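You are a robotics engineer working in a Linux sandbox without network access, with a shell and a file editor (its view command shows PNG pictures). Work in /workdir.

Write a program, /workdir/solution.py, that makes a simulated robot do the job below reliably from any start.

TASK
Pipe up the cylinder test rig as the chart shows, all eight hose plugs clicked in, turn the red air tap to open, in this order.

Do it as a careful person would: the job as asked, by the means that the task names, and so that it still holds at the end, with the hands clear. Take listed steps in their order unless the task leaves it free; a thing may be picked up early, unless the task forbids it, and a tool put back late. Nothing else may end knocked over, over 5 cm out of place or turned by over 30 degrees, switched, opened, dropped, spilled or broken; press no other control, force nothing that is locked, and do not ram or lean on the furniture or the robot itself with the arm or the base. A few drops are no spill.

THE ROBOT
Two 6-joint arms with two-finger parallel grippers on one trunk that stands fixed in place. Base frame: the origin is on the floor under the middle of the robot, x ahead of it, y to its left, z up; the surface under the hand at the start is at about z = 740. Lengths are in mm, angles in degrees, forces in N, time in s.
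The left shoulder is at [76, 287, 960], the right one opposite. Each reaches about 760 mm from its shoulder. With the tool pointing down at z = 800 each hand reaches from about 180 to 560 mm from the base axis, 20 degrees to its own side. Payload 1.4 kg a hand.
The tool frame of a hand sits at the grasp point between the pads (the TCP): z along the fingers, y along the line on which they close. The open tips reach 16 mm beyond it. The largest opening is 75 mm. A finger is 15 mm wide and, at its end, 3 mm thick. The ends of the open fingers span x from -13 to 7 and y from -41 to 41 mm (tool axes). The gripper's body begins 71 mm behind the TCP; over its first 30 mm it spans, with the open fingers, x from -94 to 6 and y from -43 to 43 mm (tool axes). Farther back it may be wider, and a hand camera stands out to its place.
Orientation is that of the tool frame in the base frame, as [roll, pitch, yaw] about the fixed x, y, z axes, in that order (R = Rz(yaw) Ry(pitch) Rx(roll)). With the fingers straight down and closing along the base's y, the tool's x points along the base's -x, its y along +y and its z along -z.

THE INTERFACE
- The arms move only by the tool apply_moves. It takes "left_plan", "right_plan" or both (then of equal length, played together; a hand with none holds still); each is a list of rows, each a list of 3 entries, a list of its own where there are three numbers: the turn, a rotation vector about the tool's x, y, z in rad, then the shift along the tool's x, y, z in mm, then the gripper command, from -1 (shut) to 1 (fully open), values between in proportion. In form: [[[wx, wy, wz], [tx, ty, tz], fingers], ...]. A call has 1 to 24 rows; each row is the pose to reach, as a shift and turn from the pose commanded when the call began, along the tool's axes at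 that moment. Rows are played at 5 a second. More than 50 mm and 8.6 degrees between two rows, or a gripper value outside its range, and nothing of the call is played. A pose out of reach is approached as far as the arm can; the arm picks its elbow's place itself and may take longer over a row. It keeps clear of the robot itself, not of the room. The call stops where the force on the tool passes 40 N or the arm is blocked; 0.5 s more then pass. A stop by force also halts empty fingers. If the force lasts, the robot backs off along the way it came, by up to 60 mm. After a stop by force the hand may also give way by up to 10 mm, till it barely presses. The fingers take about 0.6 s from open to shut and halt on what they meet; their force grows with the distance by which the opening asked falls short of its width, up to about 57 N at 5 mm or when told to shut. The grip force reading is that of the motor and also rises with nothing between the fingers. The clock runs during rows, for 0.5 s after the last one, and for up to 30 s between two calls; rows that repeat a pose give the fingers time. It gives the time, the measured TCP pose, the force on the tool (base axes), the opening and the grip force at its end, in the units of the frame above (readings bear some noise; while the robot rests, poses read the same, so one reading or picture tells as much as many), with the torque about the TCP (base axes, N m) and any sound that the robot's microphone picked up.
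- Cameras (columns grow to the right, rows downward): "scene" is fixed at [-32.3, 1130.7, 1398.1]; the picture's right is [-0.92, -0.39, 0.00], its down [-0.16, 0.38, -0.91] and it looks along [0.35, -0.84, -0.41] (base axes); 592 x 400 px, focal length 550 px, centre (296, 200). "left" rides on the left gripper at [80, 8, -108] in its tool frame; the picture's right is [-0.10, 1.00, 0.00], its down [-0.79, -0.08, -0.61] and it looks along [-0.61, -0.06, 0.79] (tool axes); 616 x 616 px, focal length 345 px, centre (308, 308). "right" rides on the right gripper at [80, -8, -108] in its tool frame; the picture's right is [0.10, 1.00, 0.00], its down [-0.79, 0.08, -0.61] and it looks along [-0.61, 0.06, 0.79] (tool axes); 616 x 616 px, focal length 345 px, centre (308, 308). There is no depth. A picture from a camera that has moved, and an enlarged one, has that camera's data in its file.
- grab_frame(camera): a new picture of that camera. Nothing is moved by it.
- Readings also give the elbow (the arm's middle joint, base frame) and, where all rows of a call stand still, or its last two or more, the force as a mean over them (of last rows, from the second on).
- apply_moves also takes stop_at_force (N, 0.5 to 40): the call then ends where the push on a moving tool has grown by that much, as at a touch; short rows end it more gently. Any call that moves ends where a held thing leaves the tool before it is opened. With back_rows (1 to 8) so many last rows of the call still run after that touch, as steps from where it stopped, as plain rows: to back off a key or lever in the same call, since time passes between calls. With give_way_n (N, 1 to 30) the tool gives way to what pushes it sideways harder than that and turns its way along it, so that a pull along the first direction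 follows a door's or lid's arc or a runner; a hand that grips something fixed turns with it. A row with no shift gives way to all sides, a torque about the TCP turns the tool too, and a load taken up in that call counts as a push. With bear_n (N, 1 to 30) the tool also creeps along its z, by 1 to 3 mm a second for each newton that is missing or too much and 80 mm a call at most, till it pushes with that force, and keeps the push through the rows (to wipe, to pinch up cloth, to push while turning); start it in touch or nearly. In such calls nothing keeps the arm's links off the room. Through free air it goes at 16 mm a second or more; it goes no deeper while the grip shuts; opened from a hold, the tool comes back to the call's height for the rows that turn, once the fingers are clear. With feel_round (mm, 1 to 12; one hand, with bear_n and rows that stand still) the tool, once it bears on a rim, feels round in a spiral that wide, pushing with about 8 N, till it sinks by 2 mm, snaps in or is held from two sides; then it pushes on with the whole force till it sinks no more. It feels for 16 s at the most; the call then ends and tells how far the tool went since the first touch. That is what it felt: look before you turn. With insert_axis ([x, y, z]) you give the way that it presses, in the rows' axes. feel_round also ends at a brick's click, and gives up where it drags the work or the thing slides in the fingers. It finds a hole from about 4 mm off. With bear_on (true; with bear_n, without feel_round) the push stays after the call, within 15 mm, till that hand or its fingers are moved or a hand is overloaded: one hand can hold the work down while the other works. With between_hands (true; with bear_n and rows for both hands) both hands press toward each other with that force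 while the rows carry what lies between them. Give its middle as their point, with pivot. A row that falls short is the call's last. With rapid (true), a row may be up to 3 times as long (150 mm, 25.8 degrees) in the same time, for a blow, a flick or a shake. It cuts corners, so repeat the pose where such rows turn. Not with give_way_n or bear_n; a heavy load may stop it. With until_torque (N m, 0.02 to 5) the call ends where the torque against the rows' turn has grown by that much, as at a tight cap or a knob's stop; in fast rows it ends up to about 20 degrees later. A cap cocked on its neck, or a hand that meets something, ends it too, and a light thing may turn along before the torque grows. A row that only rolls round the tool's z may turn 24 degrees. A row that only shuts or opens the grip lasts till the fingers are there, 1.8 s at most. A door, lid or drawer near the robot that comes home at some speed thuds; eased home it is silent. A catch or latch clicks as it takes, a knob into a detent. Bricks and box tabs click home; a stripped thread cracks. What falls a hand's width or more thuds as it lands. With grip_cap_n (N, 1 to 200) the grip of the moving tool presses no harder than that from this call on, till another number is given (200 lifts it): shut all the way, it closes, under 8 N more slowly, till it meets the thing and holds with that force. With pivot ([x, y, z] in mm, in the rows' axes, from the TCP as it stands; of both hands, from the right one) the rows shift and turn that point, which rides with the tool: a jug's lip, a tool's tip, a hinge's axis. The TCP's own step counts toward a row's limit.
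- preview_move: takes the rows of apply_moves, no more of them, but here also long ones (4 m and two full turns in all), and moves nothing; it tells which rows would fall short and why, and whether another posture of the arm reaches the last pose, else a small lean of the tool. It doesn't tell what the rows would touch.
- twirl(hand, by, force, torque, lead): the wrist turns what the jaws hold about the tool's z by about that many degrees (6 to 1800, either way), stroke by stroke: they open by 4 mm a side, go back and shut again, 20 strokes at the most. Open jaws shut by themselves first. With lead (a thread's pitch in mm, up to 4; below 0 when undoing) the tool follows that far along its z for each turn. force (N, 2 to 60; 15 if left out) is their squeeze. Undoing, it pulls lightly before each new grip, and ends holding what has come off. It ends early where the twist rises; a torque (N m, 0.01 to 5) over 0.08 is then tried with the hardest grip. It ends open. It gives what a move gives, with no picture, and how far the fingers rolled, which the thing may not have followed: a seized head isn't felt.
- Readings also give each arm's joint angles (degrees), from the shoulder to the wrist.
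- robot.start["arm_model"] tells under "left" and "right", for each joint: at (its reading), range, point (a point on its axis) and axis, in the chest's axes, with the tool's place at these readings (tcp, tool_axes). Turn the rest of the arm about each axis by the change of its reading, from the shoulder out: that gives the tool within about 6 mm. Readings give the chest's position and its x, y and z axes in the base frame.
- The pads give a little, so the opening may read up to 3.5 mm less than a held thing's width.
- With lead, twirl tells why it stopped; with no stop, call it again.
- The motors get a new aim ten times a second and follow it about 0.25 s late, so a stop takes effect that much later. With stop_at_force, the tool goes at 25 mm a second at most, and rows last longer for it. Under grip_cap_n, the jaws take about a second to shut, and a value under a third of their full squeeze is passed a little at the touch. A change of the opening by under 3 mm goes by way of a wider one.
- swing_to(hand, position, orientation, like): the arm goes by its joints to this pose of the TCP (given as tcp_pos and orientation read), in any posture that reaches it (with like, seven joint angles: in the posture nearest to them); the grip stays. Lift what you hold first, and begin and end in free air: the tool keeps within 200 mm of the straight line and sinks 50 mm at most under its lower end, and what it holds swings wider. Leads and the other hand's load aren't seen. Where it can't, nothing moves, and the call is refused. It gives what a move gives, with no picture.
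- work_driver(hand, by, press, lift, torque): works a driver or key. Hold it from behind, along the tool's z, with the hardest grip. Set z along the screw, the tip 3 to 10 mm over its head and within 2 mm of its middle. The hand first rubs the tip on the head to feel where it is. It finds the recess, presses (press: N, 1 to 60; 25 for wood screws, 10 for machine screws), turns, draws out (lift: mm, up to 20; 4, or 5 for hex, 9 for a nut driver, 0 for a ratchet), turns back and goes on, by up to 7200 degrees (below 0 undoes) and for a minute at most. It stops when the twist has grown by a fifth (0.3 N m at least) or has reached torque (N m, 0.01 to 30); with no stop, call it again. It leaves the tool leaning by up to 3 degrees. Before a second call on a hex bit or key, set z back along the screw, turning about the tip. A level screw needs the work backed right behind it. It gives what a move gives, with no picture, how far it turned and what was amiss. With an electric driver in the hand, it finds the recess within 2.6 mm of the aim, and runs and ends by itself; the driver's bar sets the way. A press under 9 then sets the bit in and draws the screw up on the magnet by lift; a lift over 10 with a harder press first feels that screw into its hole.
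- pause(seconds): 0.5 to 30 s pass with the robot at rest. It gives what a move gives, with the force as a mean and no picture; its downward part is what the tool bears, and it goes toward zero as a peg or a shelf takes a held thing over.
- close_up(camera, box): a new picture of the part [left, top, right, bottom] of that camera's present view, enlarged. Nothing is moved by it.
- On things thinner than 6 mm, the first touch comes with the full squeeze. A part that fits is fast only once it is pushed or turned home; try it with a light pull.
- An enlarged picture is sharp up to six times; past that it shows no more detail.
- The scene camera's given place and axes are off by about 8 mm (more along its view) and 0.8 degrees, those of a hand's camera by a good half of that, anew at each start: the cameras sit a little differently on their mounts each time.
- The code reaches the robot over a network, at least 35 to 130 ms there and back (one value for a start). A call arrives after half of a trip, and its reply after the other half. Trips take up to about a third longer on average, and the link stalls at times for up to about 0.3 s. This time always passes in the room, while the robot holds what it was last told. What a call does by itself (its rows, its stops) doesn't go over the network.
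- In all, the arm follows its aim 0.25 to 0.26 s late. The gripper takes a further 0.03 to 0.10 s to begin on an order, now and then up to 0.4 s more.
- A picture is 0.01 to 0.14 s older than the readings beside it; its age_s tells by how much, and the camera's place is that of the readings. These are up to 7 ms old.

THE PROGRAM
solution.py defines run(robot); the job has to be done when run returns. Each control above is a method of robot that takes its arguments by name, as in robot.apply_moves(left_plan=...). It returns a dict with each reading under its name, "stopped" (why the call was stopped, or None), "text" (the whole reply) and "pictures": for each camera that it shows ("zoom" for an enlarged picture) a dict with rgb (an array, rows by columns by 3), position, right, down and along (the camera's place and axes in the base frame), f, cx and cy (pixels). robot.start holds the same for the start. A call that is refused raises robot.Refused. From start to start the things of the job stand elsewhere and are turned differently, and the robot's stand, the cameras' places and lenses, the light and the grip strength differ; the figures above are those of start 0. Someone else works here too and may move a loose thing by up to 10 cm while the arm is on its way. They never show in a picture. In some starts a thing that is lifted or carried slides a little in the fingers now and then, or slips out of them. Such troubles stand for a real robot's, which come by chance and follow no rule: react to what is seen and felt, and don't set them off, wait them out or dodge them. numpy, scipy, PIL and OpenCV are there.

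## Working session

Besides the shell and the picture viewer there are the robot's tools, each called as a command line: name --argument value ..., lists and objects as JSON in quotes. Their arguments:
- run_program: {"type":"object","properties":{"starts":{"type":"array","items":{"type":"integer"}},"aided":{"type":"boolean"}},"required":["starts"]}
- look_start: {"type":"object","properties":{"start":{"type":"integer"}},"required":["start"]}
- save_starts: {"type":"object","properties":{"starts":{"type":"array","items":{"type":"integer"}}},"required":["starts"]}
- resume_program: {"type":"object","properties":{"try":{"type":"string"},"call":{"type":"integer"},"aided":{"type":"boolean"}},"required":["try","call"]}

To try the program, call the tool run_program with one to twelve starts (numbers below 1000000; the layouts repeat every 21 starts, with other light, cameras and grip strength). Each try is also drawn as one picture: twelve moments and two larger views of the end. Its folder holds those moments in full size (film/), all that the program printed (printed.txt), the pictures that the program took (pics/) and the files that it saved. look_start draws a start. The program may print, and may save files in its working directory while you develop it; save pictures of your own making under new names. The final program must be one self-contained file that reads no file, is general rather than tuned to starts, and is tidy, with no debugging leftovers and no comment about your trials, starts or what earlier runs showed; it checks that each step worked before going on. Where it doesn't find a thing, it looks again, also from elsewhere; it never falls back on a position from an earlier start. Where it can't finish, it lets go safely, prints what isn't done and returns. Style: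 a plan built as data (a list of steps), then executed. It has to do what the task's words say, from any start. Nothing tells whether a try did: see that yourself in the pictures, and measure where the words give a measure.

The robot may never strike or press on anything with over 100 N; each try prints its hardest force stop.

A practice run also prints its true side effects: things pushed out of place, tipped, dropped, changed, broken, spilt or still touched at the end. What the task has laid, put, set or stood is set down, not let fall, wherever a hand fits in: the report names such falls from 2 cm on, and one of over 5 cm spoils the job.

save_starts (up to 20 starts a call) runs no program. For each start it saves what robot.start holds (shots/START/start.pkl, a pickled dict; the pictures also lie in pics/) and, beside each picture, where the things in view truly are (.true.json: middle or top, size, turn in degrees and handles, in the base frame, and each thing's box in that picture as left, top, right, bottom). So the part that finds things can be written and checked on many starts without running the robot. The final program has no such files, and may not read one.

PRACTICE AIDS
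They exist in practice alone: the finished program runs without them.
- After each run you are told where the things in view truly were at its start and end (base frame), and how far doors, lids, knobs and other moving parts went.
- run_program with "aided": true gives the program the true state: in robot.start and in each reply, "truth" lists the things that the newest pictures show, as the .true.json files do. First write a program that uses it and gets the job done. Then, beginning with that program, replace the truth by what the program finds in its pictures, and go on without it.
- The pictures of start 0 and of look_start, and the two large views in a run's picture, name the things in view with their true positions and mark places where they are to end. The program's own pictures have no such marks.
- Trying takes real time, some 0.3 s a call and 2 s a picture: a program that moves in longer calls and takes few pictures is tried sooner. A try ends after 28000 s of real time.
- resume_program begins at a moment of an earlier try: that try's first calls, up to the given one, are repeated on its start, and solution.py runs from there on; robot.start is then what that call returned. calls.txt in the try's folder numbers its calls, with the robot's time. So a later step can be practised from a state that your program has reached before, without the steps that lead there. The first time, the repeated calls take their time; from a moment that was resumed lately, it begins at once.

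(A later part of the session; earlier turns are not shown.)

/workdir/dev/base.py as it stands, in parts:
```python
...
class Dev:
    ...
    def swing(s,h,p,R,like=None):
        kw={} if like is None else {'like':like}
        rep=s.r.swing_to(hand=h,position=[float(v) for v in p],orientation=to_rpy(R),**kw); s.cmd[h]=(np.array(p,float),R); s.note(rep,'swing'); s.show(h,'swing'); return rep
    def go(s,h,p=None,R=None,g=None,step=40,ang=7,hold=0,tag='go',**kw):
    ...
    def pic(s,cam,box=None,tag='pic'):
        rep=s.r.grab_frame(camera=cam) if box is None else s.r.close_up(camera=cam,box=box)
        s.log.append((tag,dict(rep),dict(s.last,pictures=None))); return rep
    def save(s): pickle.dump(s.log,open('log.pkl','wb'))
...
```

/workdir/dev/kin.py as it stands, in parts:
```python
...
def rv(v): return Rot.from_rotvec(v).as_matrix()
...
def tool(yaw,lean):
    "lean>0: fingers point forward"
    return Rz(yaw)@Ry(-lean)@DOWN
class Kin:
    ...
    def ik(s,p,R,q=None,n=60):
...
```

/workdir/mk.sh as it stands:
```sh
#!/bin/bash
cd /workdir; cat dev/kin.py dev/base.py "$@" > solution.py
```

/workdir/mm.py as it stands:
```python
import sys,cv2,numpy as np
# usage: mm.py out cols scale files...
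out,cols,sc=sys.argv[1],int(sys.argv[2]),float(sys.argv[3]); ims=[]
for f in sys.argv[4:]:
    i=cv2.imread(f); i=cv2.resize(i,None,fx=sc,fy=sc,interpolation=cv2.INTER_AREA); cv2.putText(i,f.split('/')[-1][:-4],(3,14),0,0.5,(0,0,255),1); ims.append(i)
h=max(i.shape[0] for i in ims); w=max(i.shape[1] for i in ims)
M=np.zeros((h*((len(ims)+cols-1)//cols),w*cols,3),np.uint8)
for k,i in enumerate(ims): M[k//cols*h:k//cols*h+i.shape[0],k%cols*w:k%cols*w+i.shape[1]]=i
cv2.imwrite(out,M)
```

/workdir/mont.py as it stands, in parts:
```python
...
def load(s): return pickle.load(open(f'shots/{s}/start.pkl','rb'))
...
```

View /workdir/view/a.png

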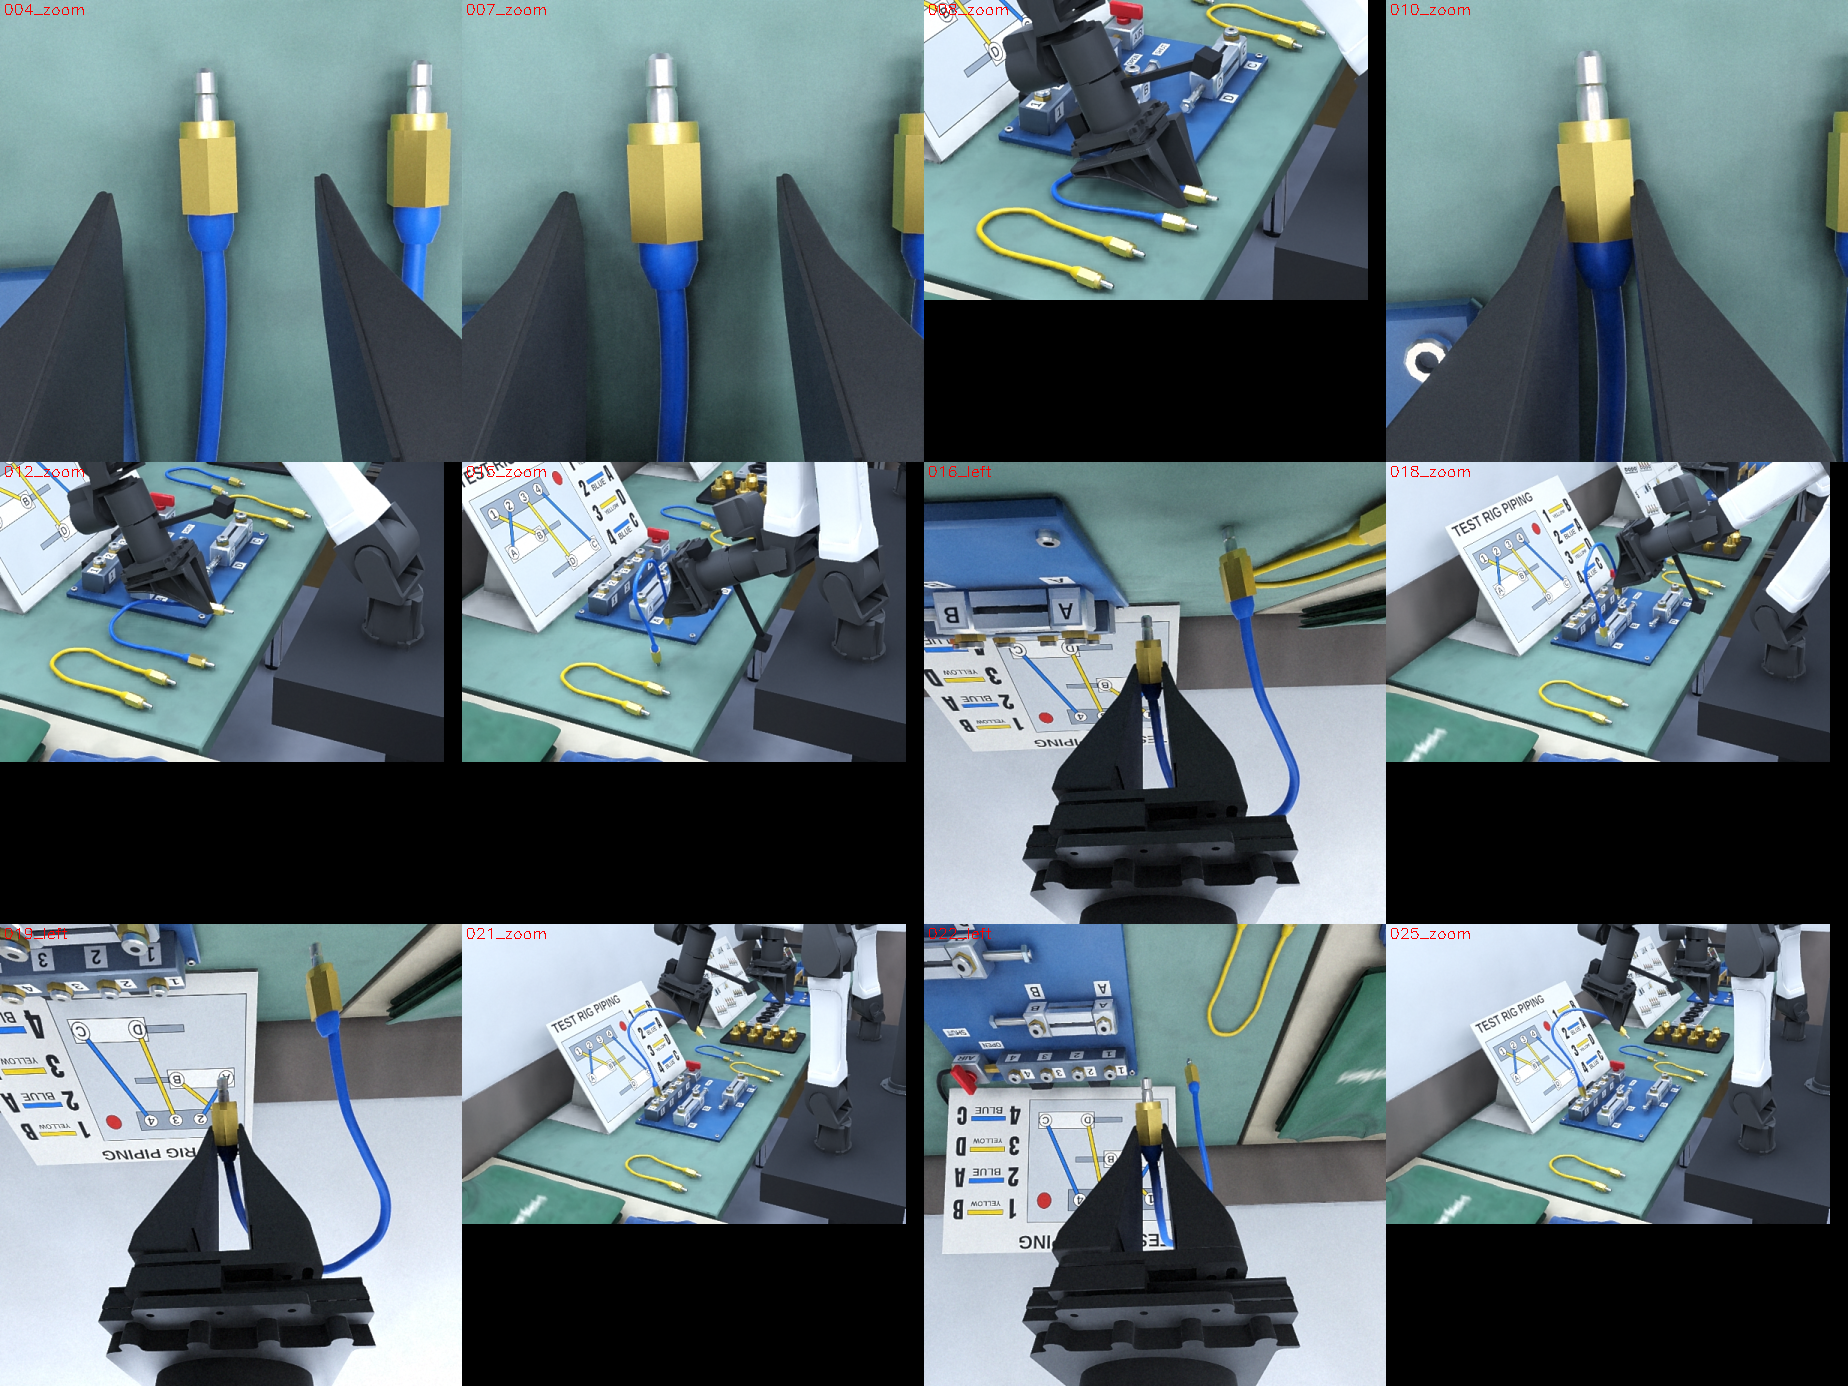

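```bash
cd /workdir; cat >> dev/base.py <<'E'
def look_pose(hand,target,yaw,lean,dist,up=22):
    R=tool(yaw,lean); cam=np.array([80,8 if hand=='left' else -8,-108.])
    a=np.radians(37.6-up); d=R@np.array([-np.sin(a),0,np.cos(a)])
    return np.array(target)-d*dist-R@cam,R
E
cat > dev/e3.py <<'E'
def run(robot):
    D=Dev(robot)
    tap=[t for t in robot.start['truth'] if 'tap' in t['name']][0]['pivot']
    c=np.array([tap[0]-65,tap[1]+110,770.])
    rng=np.random.default_rng(int(tap[0]+tap[1]))
    try:
        for h,sg in (('left',1),('right',-1)):
            o='right' if h=='left' else 'left'
            K=Kin(robot.start['arm_model'][h],np.array(robot.start['chest position']))
            D.swing(o,[280,-sg*350,1000],tool(0,0))
            D.swing(h,[300,sg*200,1000],tool(0,0))
            n=0
            while n<26:
                yaw=-sg*rng.uniform(-15,70); lean=rng.uniform(-20,60); dist=rng.uniform(190,340)
                p,R=look_pose(h,c+[rng.uniform(-30,50),rng.uniform(-40,40),0],yaw,lean,dist,rng.uniform(15,25))
                q,e=K.ik(p,R)
                if e>1 or p[2]<860 or p[0]>tap[0]+10 or (p+R@[80,0,-108])[2]<850 or sg*p[1]<-130: continue
                D.go(h,p,R,hold=2); D.pic(h); n+=1
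                if n in (1,5,9) and robot.start['left_tcp_pos'][0]==249.2:
                    for b in ([100,0,320,220],[300,0,520,220],[200,150,420,370]): D.pic(h,b)
            D.go(h,[300,sg*200,1000],tool(0,0))
    finally: D.save()
E
./mk.sh dev/e3.py
```

```text
(no output)
```

run_program --starts '[0,4]' --aided true

```text
start 0: the program ran to its end; ended at 130 s after 128 calls; force stops 0; side effects: none; picture: runs/005_start0/film.png
truly, at the start (base frame, mm): yellow air hose middle [432.0, 359.0, 744.0]; yellow hose plug middle [346.0, 400.0, 748.0], turned 81.0 degrees; yellow hose plug middle [337.0, 347.0, 748.0], turned 81.0 degrees; blue air hose middle [396.0, 261.0, 744.0]; blue hose plug middle [305.0, 291.0, 748.0], turned 88.0 degrees; blue hose plug middle [303.0, 237.0, 748.0], turned 88.0 degrees; yellow air hose middle [396.0, -195.0, 744.0]; yellow hose plug middle [318.0, -139.0, 748.0], turned 71.0 degrees; yellow hose plug middle [300.0, -190.0, 748.0], turned 71.0 degrees; blue air hose middle [554.0, -289.0, 744.0]; blue hose plug middle [477.0, -233.0, 748.0], turned 71.0 degrees; blue hose plug middle [459.0, -284.0, 748.0], turned 70.0 degrees; red air tap middle [516.0, -55.0, 796.0], turned to 0.0 degrees (shut 0.0, open -90.0); valve bonnet middle [331.0, -422.0, 767.0], turned 90.0 degrees; valve bonnet middle [394.0, -420.0, 767.0], turned 85.0 degrees
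truly, at the end (base frame, mm): yellow air hose middle [432.0, 359.0, 744.0]; yellow hose plug middle [346.0, 400.0, 748.0], turned 81.0 degrees; yellow hose plug middle [337.0, 347.0, 748.0], turned 81.0 degrees; blue air hose middle [396.0, 261.0, 744.0]; blue hose plug middle [305.0, 291.0, 748.0], turned 88.0 degrees; blue hose plug middle [303.0, 237.0, 748.0], turned 88.0 degrees; yellow air hose middle [396.0, -195.0, 744.0]; yellow hose plug middle [318.0, -139.0, 748.0], turned 71.0 degrees; yellow hose plug middle [300.0, -190.0, 748.0], turned 71.0 degrees; blue air hose middle [554.0, -289.0, 744.0]; blue hose plug middle [477.0, -233.0, 748.0], turned 71.0 degrees; blue hose plug middle [459.0, -284.0, 748.0], turned 70.0 degrees; red air tap middle [516.0, -55.0, 796.0], turned to 0.0 degrees (shut 0.0, open -90.0); valve bonnet middle [331.0, -422.0, 767.0], turned 90.0 degrees; valve bonnet middle [394.0, -420.0, 767.0], turned 85.0 degrees; valve bonnet middle [454.0, -422.0, 767.0], turned 91.0 degrees
truly, parts that move: red air tap turns from 0 (shut) to -90 (open) degrees: 0 at the start, 0 to 0 on the way, 0 at the end
3 -3. ] dR [-0.2  0.2 -0.6] F [1.2, 2.2, -0.7] T [-0.03, 0.04, -0.07] op 75.2 0.1 q [52.9, 11.7, 0.0, 131.7, -14.7, 104.0, 10.9] 
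104 go right t 99.5 p [440.7  17.  902. ] dp [-2.1  1.2  2. ] dR [ 0.1 -0.3 -0.2] F [-3.4, -1.9, 0.3] T [-0.01, -0.04, -0.02] op 75.2 0.0 q [36.8, 30.1, 0.0, 88.4, 27.7, 75.9, -20.5] 
106 go right t 101.4 p [324.7 -71.5 881.6] dp [ 0.6  0.2 -3. ] dR [-0.5  0.7  0.3] F [2.3, 2.1, 0.2] T [-0.04, 0.05, -0.02] op 75.2 0.0 q [37.0, -6.3, 0.0, 150.2, -17.1, 80.1, -7.1] 
108 go right t 103.7 p [406.3 -29.  943. ] dp [-1.3 -0.2  1.7] dR [ 0.4 -0.3  0.6] F [-3.5, -2.2, -0.9] T [0.04, 0.02, 0.04] op 75.2 0.0 q [37.9, 31.4, 0.0, 72.3, 59.0, 88.7, -3.7] 
110 go right t 106.5 p [415.7  69.6 952.4] dp [-0.6 -0.7  5.1] dR [ 0.6 -0.3  0.3] F [-2.6, -4.1, -0.6] T [0.04, -0.03, 0.03] op 75.2 0.1 q [49.5, 58.3, 0.0, 23.5, 85.3, 113.5, 61.7] 
112 go right t 109.7 p [393.7   0.2 886.2] dp [-1.3 -0.6 -4.5] dR [-0.7  0.4 -0.4] F [2.8, 2.4, 0.0] T [-0.04, 0.04, -0.06] op 75.2 0.1 q [40.5, 22.1, 0.0, 103.4, 21.3, 83.5, -10.1] 
114 go right t 111.7 p [316.2  10.6 874. ] dp [ 7.8 -0.8  3.4] dR [-0.7  1.5  3.6] F [0.8, 0.6, 0.7] T [-0.02, 0.04, 0.09] op 75.2 0.2 q [62.6, 12.3, 0.0, 129.8, -4.0, 128.6, 34.3] 
116 go right t 114.8 p [404.1   5.6 926. ] dp [7.8 5.9 3. ] dR [-0.6  0.9  3.4] F [-3.8, -2.8, -0.9] T [-0.01, 0.0, -0.01] op 75.2 0.0 q [41.6, 41.2, 0.0, 59.9, 66.0, 84.0, -22.7] 
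118 go right t 117.8 p [471.1  63.7 871.1] dp [5.3 8.5 3.3] dR [-0.3  0.8  3.7] F [-4.2, -5.4, -0.8] T [0.03, 0.02, 0.07] op 75.2 0.1 q [44.1, 59.6, 0.0, 40.5, 60.4, 108.2, 40.7] 
120 go right t 120.1 p [266.7  59.3 885.4] dp [ 3.4 -2.  -0.6] dR [-0.9  2.   4. ] F [1.8, 2.1, 1.1] T [0.02, 0.08, 0.07] op 75.2 0.0 q [74.5, 24.2, 0.0, 105.2, 33.4, 140.7, 67.0] 
122 go right t 123.3 p [439.5  22.9 912.7] dp [7.  7.2 1.5] dR [-0.9  0.8  3.3] F [-4.1, -3.0, -1.6] T [0.04, -0.03, -0.04] op 75.2 0.1 q [39.2, 43.0, 0.0, 60.8, 55.9, 80.1, -24.2] 
124 go right t 125.0 p [441.6   4.7 881.6] dp [ 6.4  9.7 -6.5] dR [-0.9  2.   4.1] F [3.9, 3.1, -0.7] T [-0.01, 0.01, 0.04] op 75.2 0.1 q [37.9, 39.3, 0.0, 74.5, 43.4, 85.8, -8.0] 
126 go right t 127.4 p [424.6  53.5 864.8] dp [4.7 6.2 1.5] dR [-0.3  1.2  3.8] F [-1.2, -2.6, 0.4] T [0.05, -0.02, 0.02] op 75.2 0.0 q [47.6, 43.2, 0.0, 72.6, 42.0, 110.3, 39.8] 
128 go right t 129.6 p [ 322.6 -199.2 1001.6] dp [22.6  0.8  1.6] dR [-1.5  2.1  3.5] F [-1.8, -0.5, -1.6] T [0.03, -0.08, -0.02] op 75.2 0.1 q [19.1, 13.7, 0.0, 84.6, 84.1, 90.8, 15.6]

start 4: the program ran to its end; ended at 119 s after 110 calls; force stops 0; side effects: none; picture: runs/005_start4/film.png
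truly, at the start (base frame, mm): yellow air hose middle [456.0, 268.0, 744.0]; yellow hose plug middle [384.0, 330.0, 748.0], turned 65.0 degrees; yellow hose plug middle [362.0, 281.0, 748.0], turned 65.0 degrees; blue air hose middle [380.0, 272.0, 749.0]; blue hose plug middle [288.0, 263.0, 748.0], turned 110.0 degrees; blue hose plug middle [306.0, 212.0, 748.0], turned 110.0 degrees; yellow air hose middle [390.0, -194.0, 744.0]; yellow hose plug middle [297.0, -172.0, 748.0], turned 93.0 degrees; yellow hose plug middle [300.0, -226.0, 748.0], turned 93.0 degrees; blue air hose middle [424.0, -355.0, 744.0]; blue hose plug middle [359.0, -286.0, 748.0], turned 60.0 degrees; blue hose plug middle [332.0, -332.0, 748.0], turned 60.0 degrees; red air tap middle [466.0, -105.0, 796.0], turned to 0.0 degrees (shut 0.0, open -90.0); piping chart middle [630.0, 23.0, 873.0], turned -88.0 degrees
truly, at the end (base frame, mm): yellow air hose middle [456.0, 268.0, 744.0]; yellow hose plug middle [384.0, 330.0, 748.0], turned 65.0 degrees; yellow hose plug middle [362.0, 281.0, 748.0], turned 65.0 degrees; blue air hose middle [380.0, 272.0, 749.0]; blue hose plug middle [288.0, 263.0, 748.0], turned 110.0 degrees; blue hose plug middle [306.0, 212.0, 748.0], turned 110.0 degrees; yellow air hose middle [390.0, -194.0, 744.0]; yellow hose plug middle [297.0, -172.0, 748.0], turned 93.0 degrees; yellow hose plug middle [300.0, -226.0, 748.0], turned 93.0 degrees; blue air hose middle [424.0, -355.0, 744.0]; blue hose plug middle [359.0, -286.0, 748.0], turned 60.0 degrees; blue hose plug middle [332.0, -332.0, 748.0], turned 60.0 degrees; red air tap middle [466.0, -105.0, 796.0], turned to 0.0 degrees (shut 0.0, open -90.0); blue t-shirt middle [218.0, 603.0, 766.0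], its own corners (two of the hem, then the upper outer ends) [[329.0, 550.0, 742.0], [208.0, 527.0, 742.0], [311.0, 673.0, 751.0], [305.0, 475.0, 741.0]], the middle of its top edge [117.0, 569.0, 743.0], 17% lying open; valve bonnet middle [344.0, -470.0, 767.0], turned 85.0 degrees; valve bonnet middle [404.0, -472.0, 767.0], turned 91.0 degrees
truly, parts that move: red air tap turns from 0 (shut) to -90 (open) degrees: 0 at the start, 0 to 0 on the way, 0 at the end
.8  1.6 -2.1] dR [-0.3  0.3  0.3] F [2.2, 2.8, 0.5] T [-0.02, 0.01, 0.03] op 74.9 0.1 q [47.7, 11.2, 0.0, 121.0, 11.6, 102.2, 15.7] 
86 go right t 95.0 p [377.5 -86.8 962.6] dp [-2.3 -1.   2. ] dR [-0.1 -0.5 -0. ] F [-4.0, -1.6, -1.4] T [-0.03, -0.06, 0.0] op 74.9 0.1 q [34.8, 24.7, 0.0, 77.4, 68.2, 87.1, -19.2] 
88 go right t 97.2 p [319.5 -54.9 889.7] dp [-0.1 -1.  -2.6] dR [-0.5  0.5  0.3] F [2.2, 0.8, -0.2] T [0.0, 0.03, 0.05] op 74.9 0.1 q [47.1, 4.5, 0.0, 124.2, 20.6, 103.3, 20.7] 
90 go right t 99.4 p [421.8   2.7 882.6] dp [-1.3 -0.3  3. ] dR [-0.1 -0.4  0.1] F [-5.3, -3.4, -0.4] T [0.01, 0.0, -0.04] op 74.9 0.0 q [40.2, 44.2, 0.0, 64.8, 57.2, 86.4, -15.8] 
92 go right t 101.1 p [397.9  13.9 857.7] dp [ 0.7 -2.1 -4.4] dR [-0.4  0.4 -0.5] F [4.2, 1.6, -0.8] T [-0.01, 0.01, -0.01] op 74.9 0.1 q [41.2, 34.7, 0.0, 87.7, 35.9, 79.0, -25.1] 
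94 go right t 103.1 p [ 351.5 -111.5  953.6] dp [1.8 0.9 0.8] dR [ 0.1 -0.5 -0.1] F [2.6, 1.4, 0.7] T [-0.01, -0.1, 0.0] op 74.9 0.1 q [29.4, 2.0, 0.0, 110.1, 42.6, 75.4, -28.9] 
96 go right t 105.1 p [369.2  18.6 884.2] dp [-0.2 -1.1  3.3] dR [ 0.5 -0.  -0.1] F [-2.5, -3.6, -0.8] T [0.05, 0.03, 0.0] op 74.9 0.0 q [45.4, 46.5, 0.0, 60.5, 67.2, 90.1, 5.1] 
98 go right t 107.9 p [257.1  25.1 886.8] dp [ 0.1  1.1 -2.1] dR [-0.2  0.6  0.6] F [0.8, 3.3, -1.2] T [-0.02, 0.03, 0.06] op 74.9 0.1 q [73.1, 13.2, 0.0, 120.0, 22.2, 135.9, 57.2] 
100 go right t 109.7 p [322.8 -72.3 881.3] dp [ 0.4 -0.5 -1.2] dR [-0.5  0.2 -0.4] F [1.0, 2.3, 0.5] T [-0.06, 0.06, -0.04] op 74.9 0.1 q [45.3, -4.8, 0.0, 144.1, -5.9, 101.9, 10.6] 
102 go right t 111.8 p [ 326.9 -122.   934.8] dp [-2.1  0.5  0.6] dR [-0.1 -0.2 -0. ] F [-3.2, -0.5, -1.1] T [0.01, -0.05, -0.03] op 74.9 0.0 q [30.7, -5.7, 0.0, 122.8, 33.5, 79.3, -18.7] 
104 go right t 113.9 p [315.  -29.8 947.8] dp [-0.7 -0.4  1.1] dR [ 0.3 -0.1  0.4] F [-1.4, -2.4, -0.6] T [0.01, -0.03, 0.05] op 74.9 0.0 q [51.0, 1.2, 0.0, 115.2, 29.9, 105.4, 22.1] 
106 go right t 115.5 p [351.3  36.5 899.9] dp [-0.7 -1.4  2.6] dR [-0.  -0.3 -0. ] F [-2.6, -4.1, -1.3] T [-0.01, 0.0, 0.04] op 74.9 0.2 q [51.5, 30.2, 0.0, 84.6, 46.6, 105.5, 38.2] 
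108 go right t 117.1 p [313.2 -28.9 939.8] dp [1.3 4.7 0.1] dR [ 0.  -0.2  0.3] F [1.6, 2.0, 0.2] T [0.04, -0.04, 0.0] op 74.9 0.1 q [49.8, 12.3, 0.0, 100.2, 48.6, 105.4, 37.8] 
110 go right t 118.7 p [ 300.1 -199.   999.5] dp [ 0.1  1.  -0.5] dR [-0.3  0.  -0.4] F [-4.5, -0.2, -2.3] T [-0.05, -0.08, -0.03] op 74.9 0.0 q [19.7, 6.6, 0.0, 93.1, 80.4, 90.3, 20.1]
```

```bash
cd /workdir; python3 - <<'E'
import pickle
L=pickle.load(open('runs/005_start0/log.pkl','rb'))
for i,(t,r,c) in enumerate(L):
    if i in (113,): print(r['text'][:200],'...',r['text'][-420:], r['stopped'], [k for k in r if 'left_' not in k and 'right_' not in k])
E
P=runs/005_start0/pics; ls $P/*.png | head -24 | tr '\n' ' '; python3 mm.py view/a.png 3 1 $(ls $P/*zoom.png | head -6)
```

```text
time_s: 111.7
left_tcp_pos: [281.5, 351.2, 999.3]
left_orientation: [179.6, 0.0, -179.9]
left_force: [1.9, -0.2, 1.0]
left_wrist_torque: [0.02, 0.01, 0.06]
left_opening: 75.2
left_finger_force: 0.1
le ... ger_force: 0.2
right_joint angles: [62.6, 12.3, 0.0, 129.8, -4.0, 128.6, 34.3]
right_elbow: [94.9, -231.9, 1218.0]
right hand out of reach, approached as far as the arm can: row 7 (row 7: the arm would meet the robot's body; short by 7.0 mm and 4.0 degrees)
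right joints allow a turn about the tool's z of: [80.0, -160.0]
chest position: [0.0, -0.0, 960.1]
chest axes: [[1.0, 0.0, 0.0], [0.0, 1.0, 0.0], [0.0, 0.0, 1.0]] None ['stopped', 'text', 'time_s', 'right hand out of reach, approached as far as the arm can', "right joints allow a turn about the tool's z of", 'chest position', 'chest axes', 'truth', 'pictures']
runs/005_start0/pics/000_left.png runs/005_start0/pics/000_right.png runs/005_start0/pics/000_scene.png runs/005_start0/pics/004_left.png runs/005_start0/pics/005_zoom.png runs/005_start0/pics/006_zoom.png runs/005_start0/pics/007_zoom.png runs/005_start0/pics/010_left.png runs/005_start0/pics/012_left.png runs/005_start0/pics/014_left.png runs/005_start0/pics/017_left.png runs/005_start0/pics/018_zoom.png runs/005_start0/pics/019_zoom.png runs/005_start0/pics/020_zoom.png runs/005_start0/pics/022_left.png runs/005_start0/pics/025_left.png runs/005_start0/pics/027_left.png runs/005_start0/pics/029_left.png runs/005_start0/pics/030_zoom.png runs/005_start0/pics/031_zoom.png runs/005_start0/pics/032_zoom.png runs/005_start0/pics/035_left.png runs/005_start0/pics/037_left.png runs/005_start0/pics/039_left.png 
```

View /workdir/view/a.png

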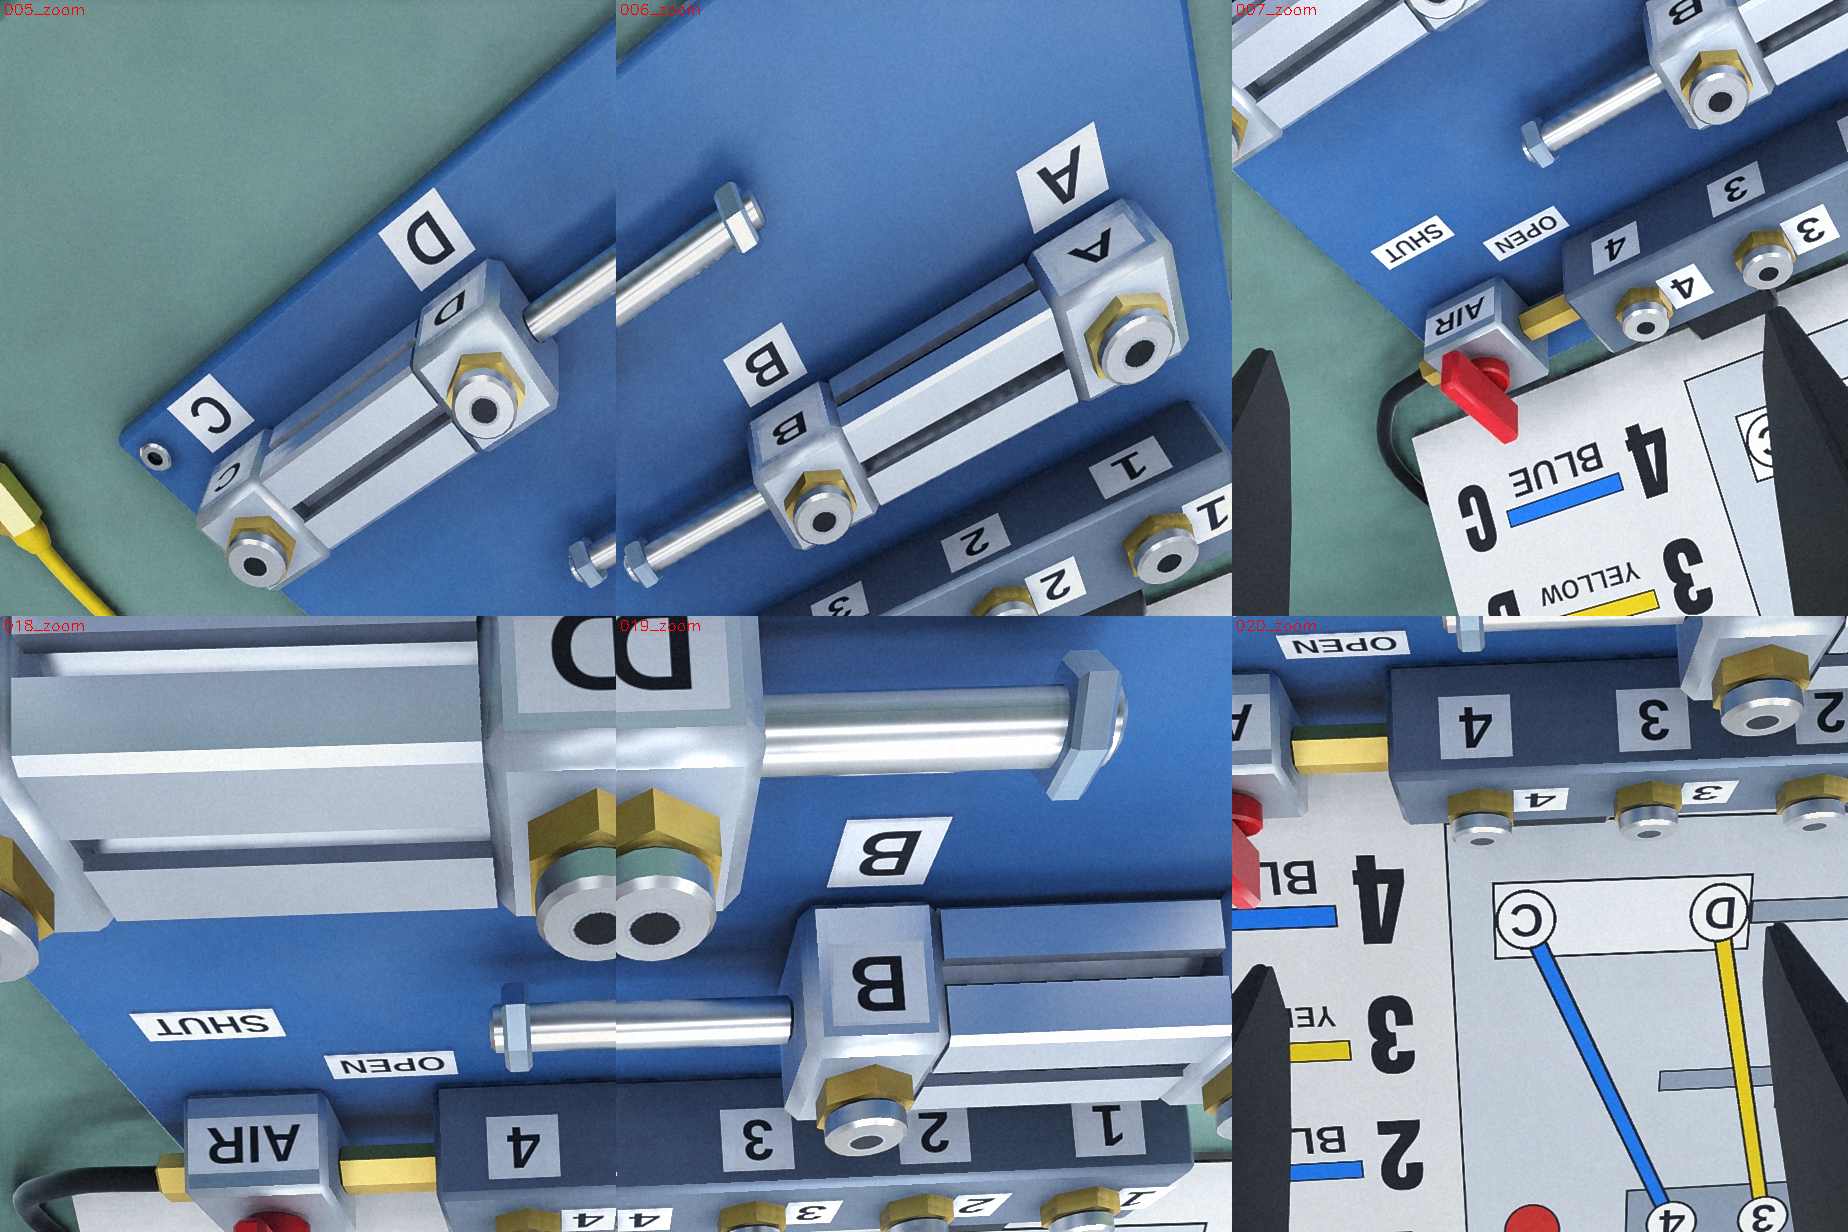

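```bash
cd /workdir; cat > dev/ba0.py <<'E'
import sys,pickle; sys.path.insert(0,'dev')
from kin import *
from scipy.optimize import least_squares
np.set_printoptions(precision=1,suppress=True,linewidth=200)
L=pickle.load(open('runs/005_start0/log.pkl','rb'))
Z=[r['pictures']['zoom'] for t,r,c in L if t=='pic' and 'zoom' in r['pictures']]
obs={0:{'hC':[(254,566)],'hD':[(484,409)],'s1':[(155,457)],'pC':[(167,403),(212,376),(253,420),(213,449)],'pD':[(379,233),(439,188),(474,247),(420,292)]},
1:{'hB':[(824,521)],'hA':[(1140,353)],'h1':[(1169,562)],'pB':[(724,362),(781,324),(806,369),(752,406)],'pA':[(1016,170),(1094,122),(1108,186),(1034,230)],'f1':[(1089,467),(1154,436),(1172,466),(1107,498)],'f2':[(942,542),(997,514),(1013,543),(958,571)]},
2:{'hB':[(1721,101)],'h3':[(1769,274)],'h4':[(1645,327)],'pS':[(1371,252),(1437,216),(1454,234),(1390,269)],'pO':[(1483,242),(1556,205),(1570,224),(1499,260)],'f4':[(1589,243),(1628,222),(1640,249),(1602,270)],'f3':[(1707,184),(1754,161),(1765,191),(1717,213)],'t4':[(1662,280),(1697,264),(1712,293),(1676,309)],'t3':[(1786,219),(1827,199),(1839,232),(1796,251)]},
3:{'pS':[(131,1014),(272,1009),(287,1036),(152,1041)],'pO':[(324,1055),(456,1051),(458,1076),(332,1080)],'hD':[(596,929)],'f4':[(486,1110),(558,1107),(559,1174),(489,1177)]},
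4:{'hD':[(654,929)],'hB':[(865,1143)],'pB':[(848,820),(952,817),(920,884),(827,887)],'f3':[(721,1101),(794,1099),(794,1167),(723,1170)]},
5:{'h4':[(1482,841)],'h3':[(1648,833)],'h2':[(1814,827)],'hB':[(1766,722)]}}
P=dict(zm=790,zc=790,xm=519,y4=20,dy=40,xA=455,yA=150,yB=78,xC=385,yC=-30,yD=42,lw=18,lh=18,xlA=425,xlC=355,xS=470,yS=-55,xO=485,yO=-15,sw=28,sh=12,ow=28,oh=12,xf=504,zf=762,fw=15,fh=15,zt=778,ty=16,tw=14,th=14,xt=519,sx=345,sy=-70)
keys=list(P)
def rect(c,u,v): 
    c,u,v=map(np.array,(c,u,v)); return [c-u-v,c-u+v,c+u+v,c+u-v]
def pts(n,P):
    k,a=n; z0=748
    if k=='s': return [[P['sx'],P['sy'],z0+2]]
    if a in '1234': y=P['y4']+(4-int(a))*P['dy']
    if k=='h': return [[P['xm'],y,P['zm']]] if a in '1234' else [[P['xA' if a in 'AB' else 'xC'],P['y'+a],P['zc']]]
    if k=='f': return rect([P['xf'],y,P['zf']],[0,0,P['fh']/2],[0,P['fw']/2,0])
    if k=='t': return rect([P['xt'],y+P['ty'],P['zt']],[P['th']/2,0,0],[0,P['tw']/2,0])
    if a=='S': return rect([P['xS'],P['yS'],z0],[P['sh']/2,0,0],[0,P['sw']/2,0])
    if a=='O': return rect([P['xO'],P['yO'],z0],[P['oh']/2,0,0],[0,P['ow']/2,0])
    return rect([P['xlA' if a in 'AB' else 'xlC'],P['y'+a],z0],[P['lh']/2,0,0],[0,P['lw']/2,0])
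def res(x):
    Q=dict(zip(keys,x)); r=[]; c=x[len(keys):].reshape(2,6)
    for i,o in obs.items():
        z=Z[i]; R=rv(c[i//3,:3]/100)@np.array([z['right'],z['down'],z['along']]).T; t=z['position']+c[i//3,3:]
        for n,uv in o.items():
            X=(np.array(pts(n,Q))-t)@R; p=X[:,:2]/X[:,2:]*z['f']+[z['cx'],z['cy']]
            r+=list((p-np.array(uv)%616).ravel())
    r+=list(c[:,:3].ravel()/5)+list(c[:,3:].ravel()/8)+list((c[0,3:]-c[1,3:])/3)+[(Q['xm']-519)*5]
    return np.array(r)
s=least_squares(res,np.r_[[P[k] for k in keys],np.zeros(12)],loss='soft_l1')
print({k:round(float(v),1) for k,v in zip(keys,s.x)}); print(s.x[len(keys):].reshape(2,6)); print(np.abs(s.fun).mean(),np.abs(s.fun).max())
print([z['position'] for z in Z[::3]])
E
python3 dev/ba0.py
```

```text
{'zm': 792.7, 'zc': 793.3, 'xm': 519.0, 'y4': 18.5, 'dy': 49.6, 'xA': 445.2, 'yA': 171.9, 'yB': 82.5, 'xC': 371.5, 'yC': -57.2, 'yD': 32.2, 'lw': 19.7, 'lh': 17.3, 'xlA': 415.6, 'xlC': 341.9, 'xS': 466.2, 'yS': -55.3, 'xO': 487.5, 'yO': -14.6, 'sw': 33.2, 'sh': 11.5, 'ow': 34.2, 'oh': 11.7, 'xf': 499.4, 'zf': 765.2, 'fw': 19.4, 'fh': 18.9, 'zt': 785.5, 'ty': 19.9, 'tw': 14.9, 'th': 15.7, 'xt': 514.1, 'sx': 341.4, 'sy': -82.9}
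[[ 1.8  5.1  7.2  3.7 -1.3  0.8]
 [-1.3  1.7  5.3  2.7  1.3 -6.4]]
1.1631306180668597 8.259465580237816
[array([ 270. ,  124.7, 1050.1]), array([238.7,  20.3, 891.8]), array([261.8, 196.9, 927.6]), array([ 261.3,   12.9, 1056.8]), array([333.1,  68.7, 949.2]), array([ 390.7, -141.9, 1025.6])]
```

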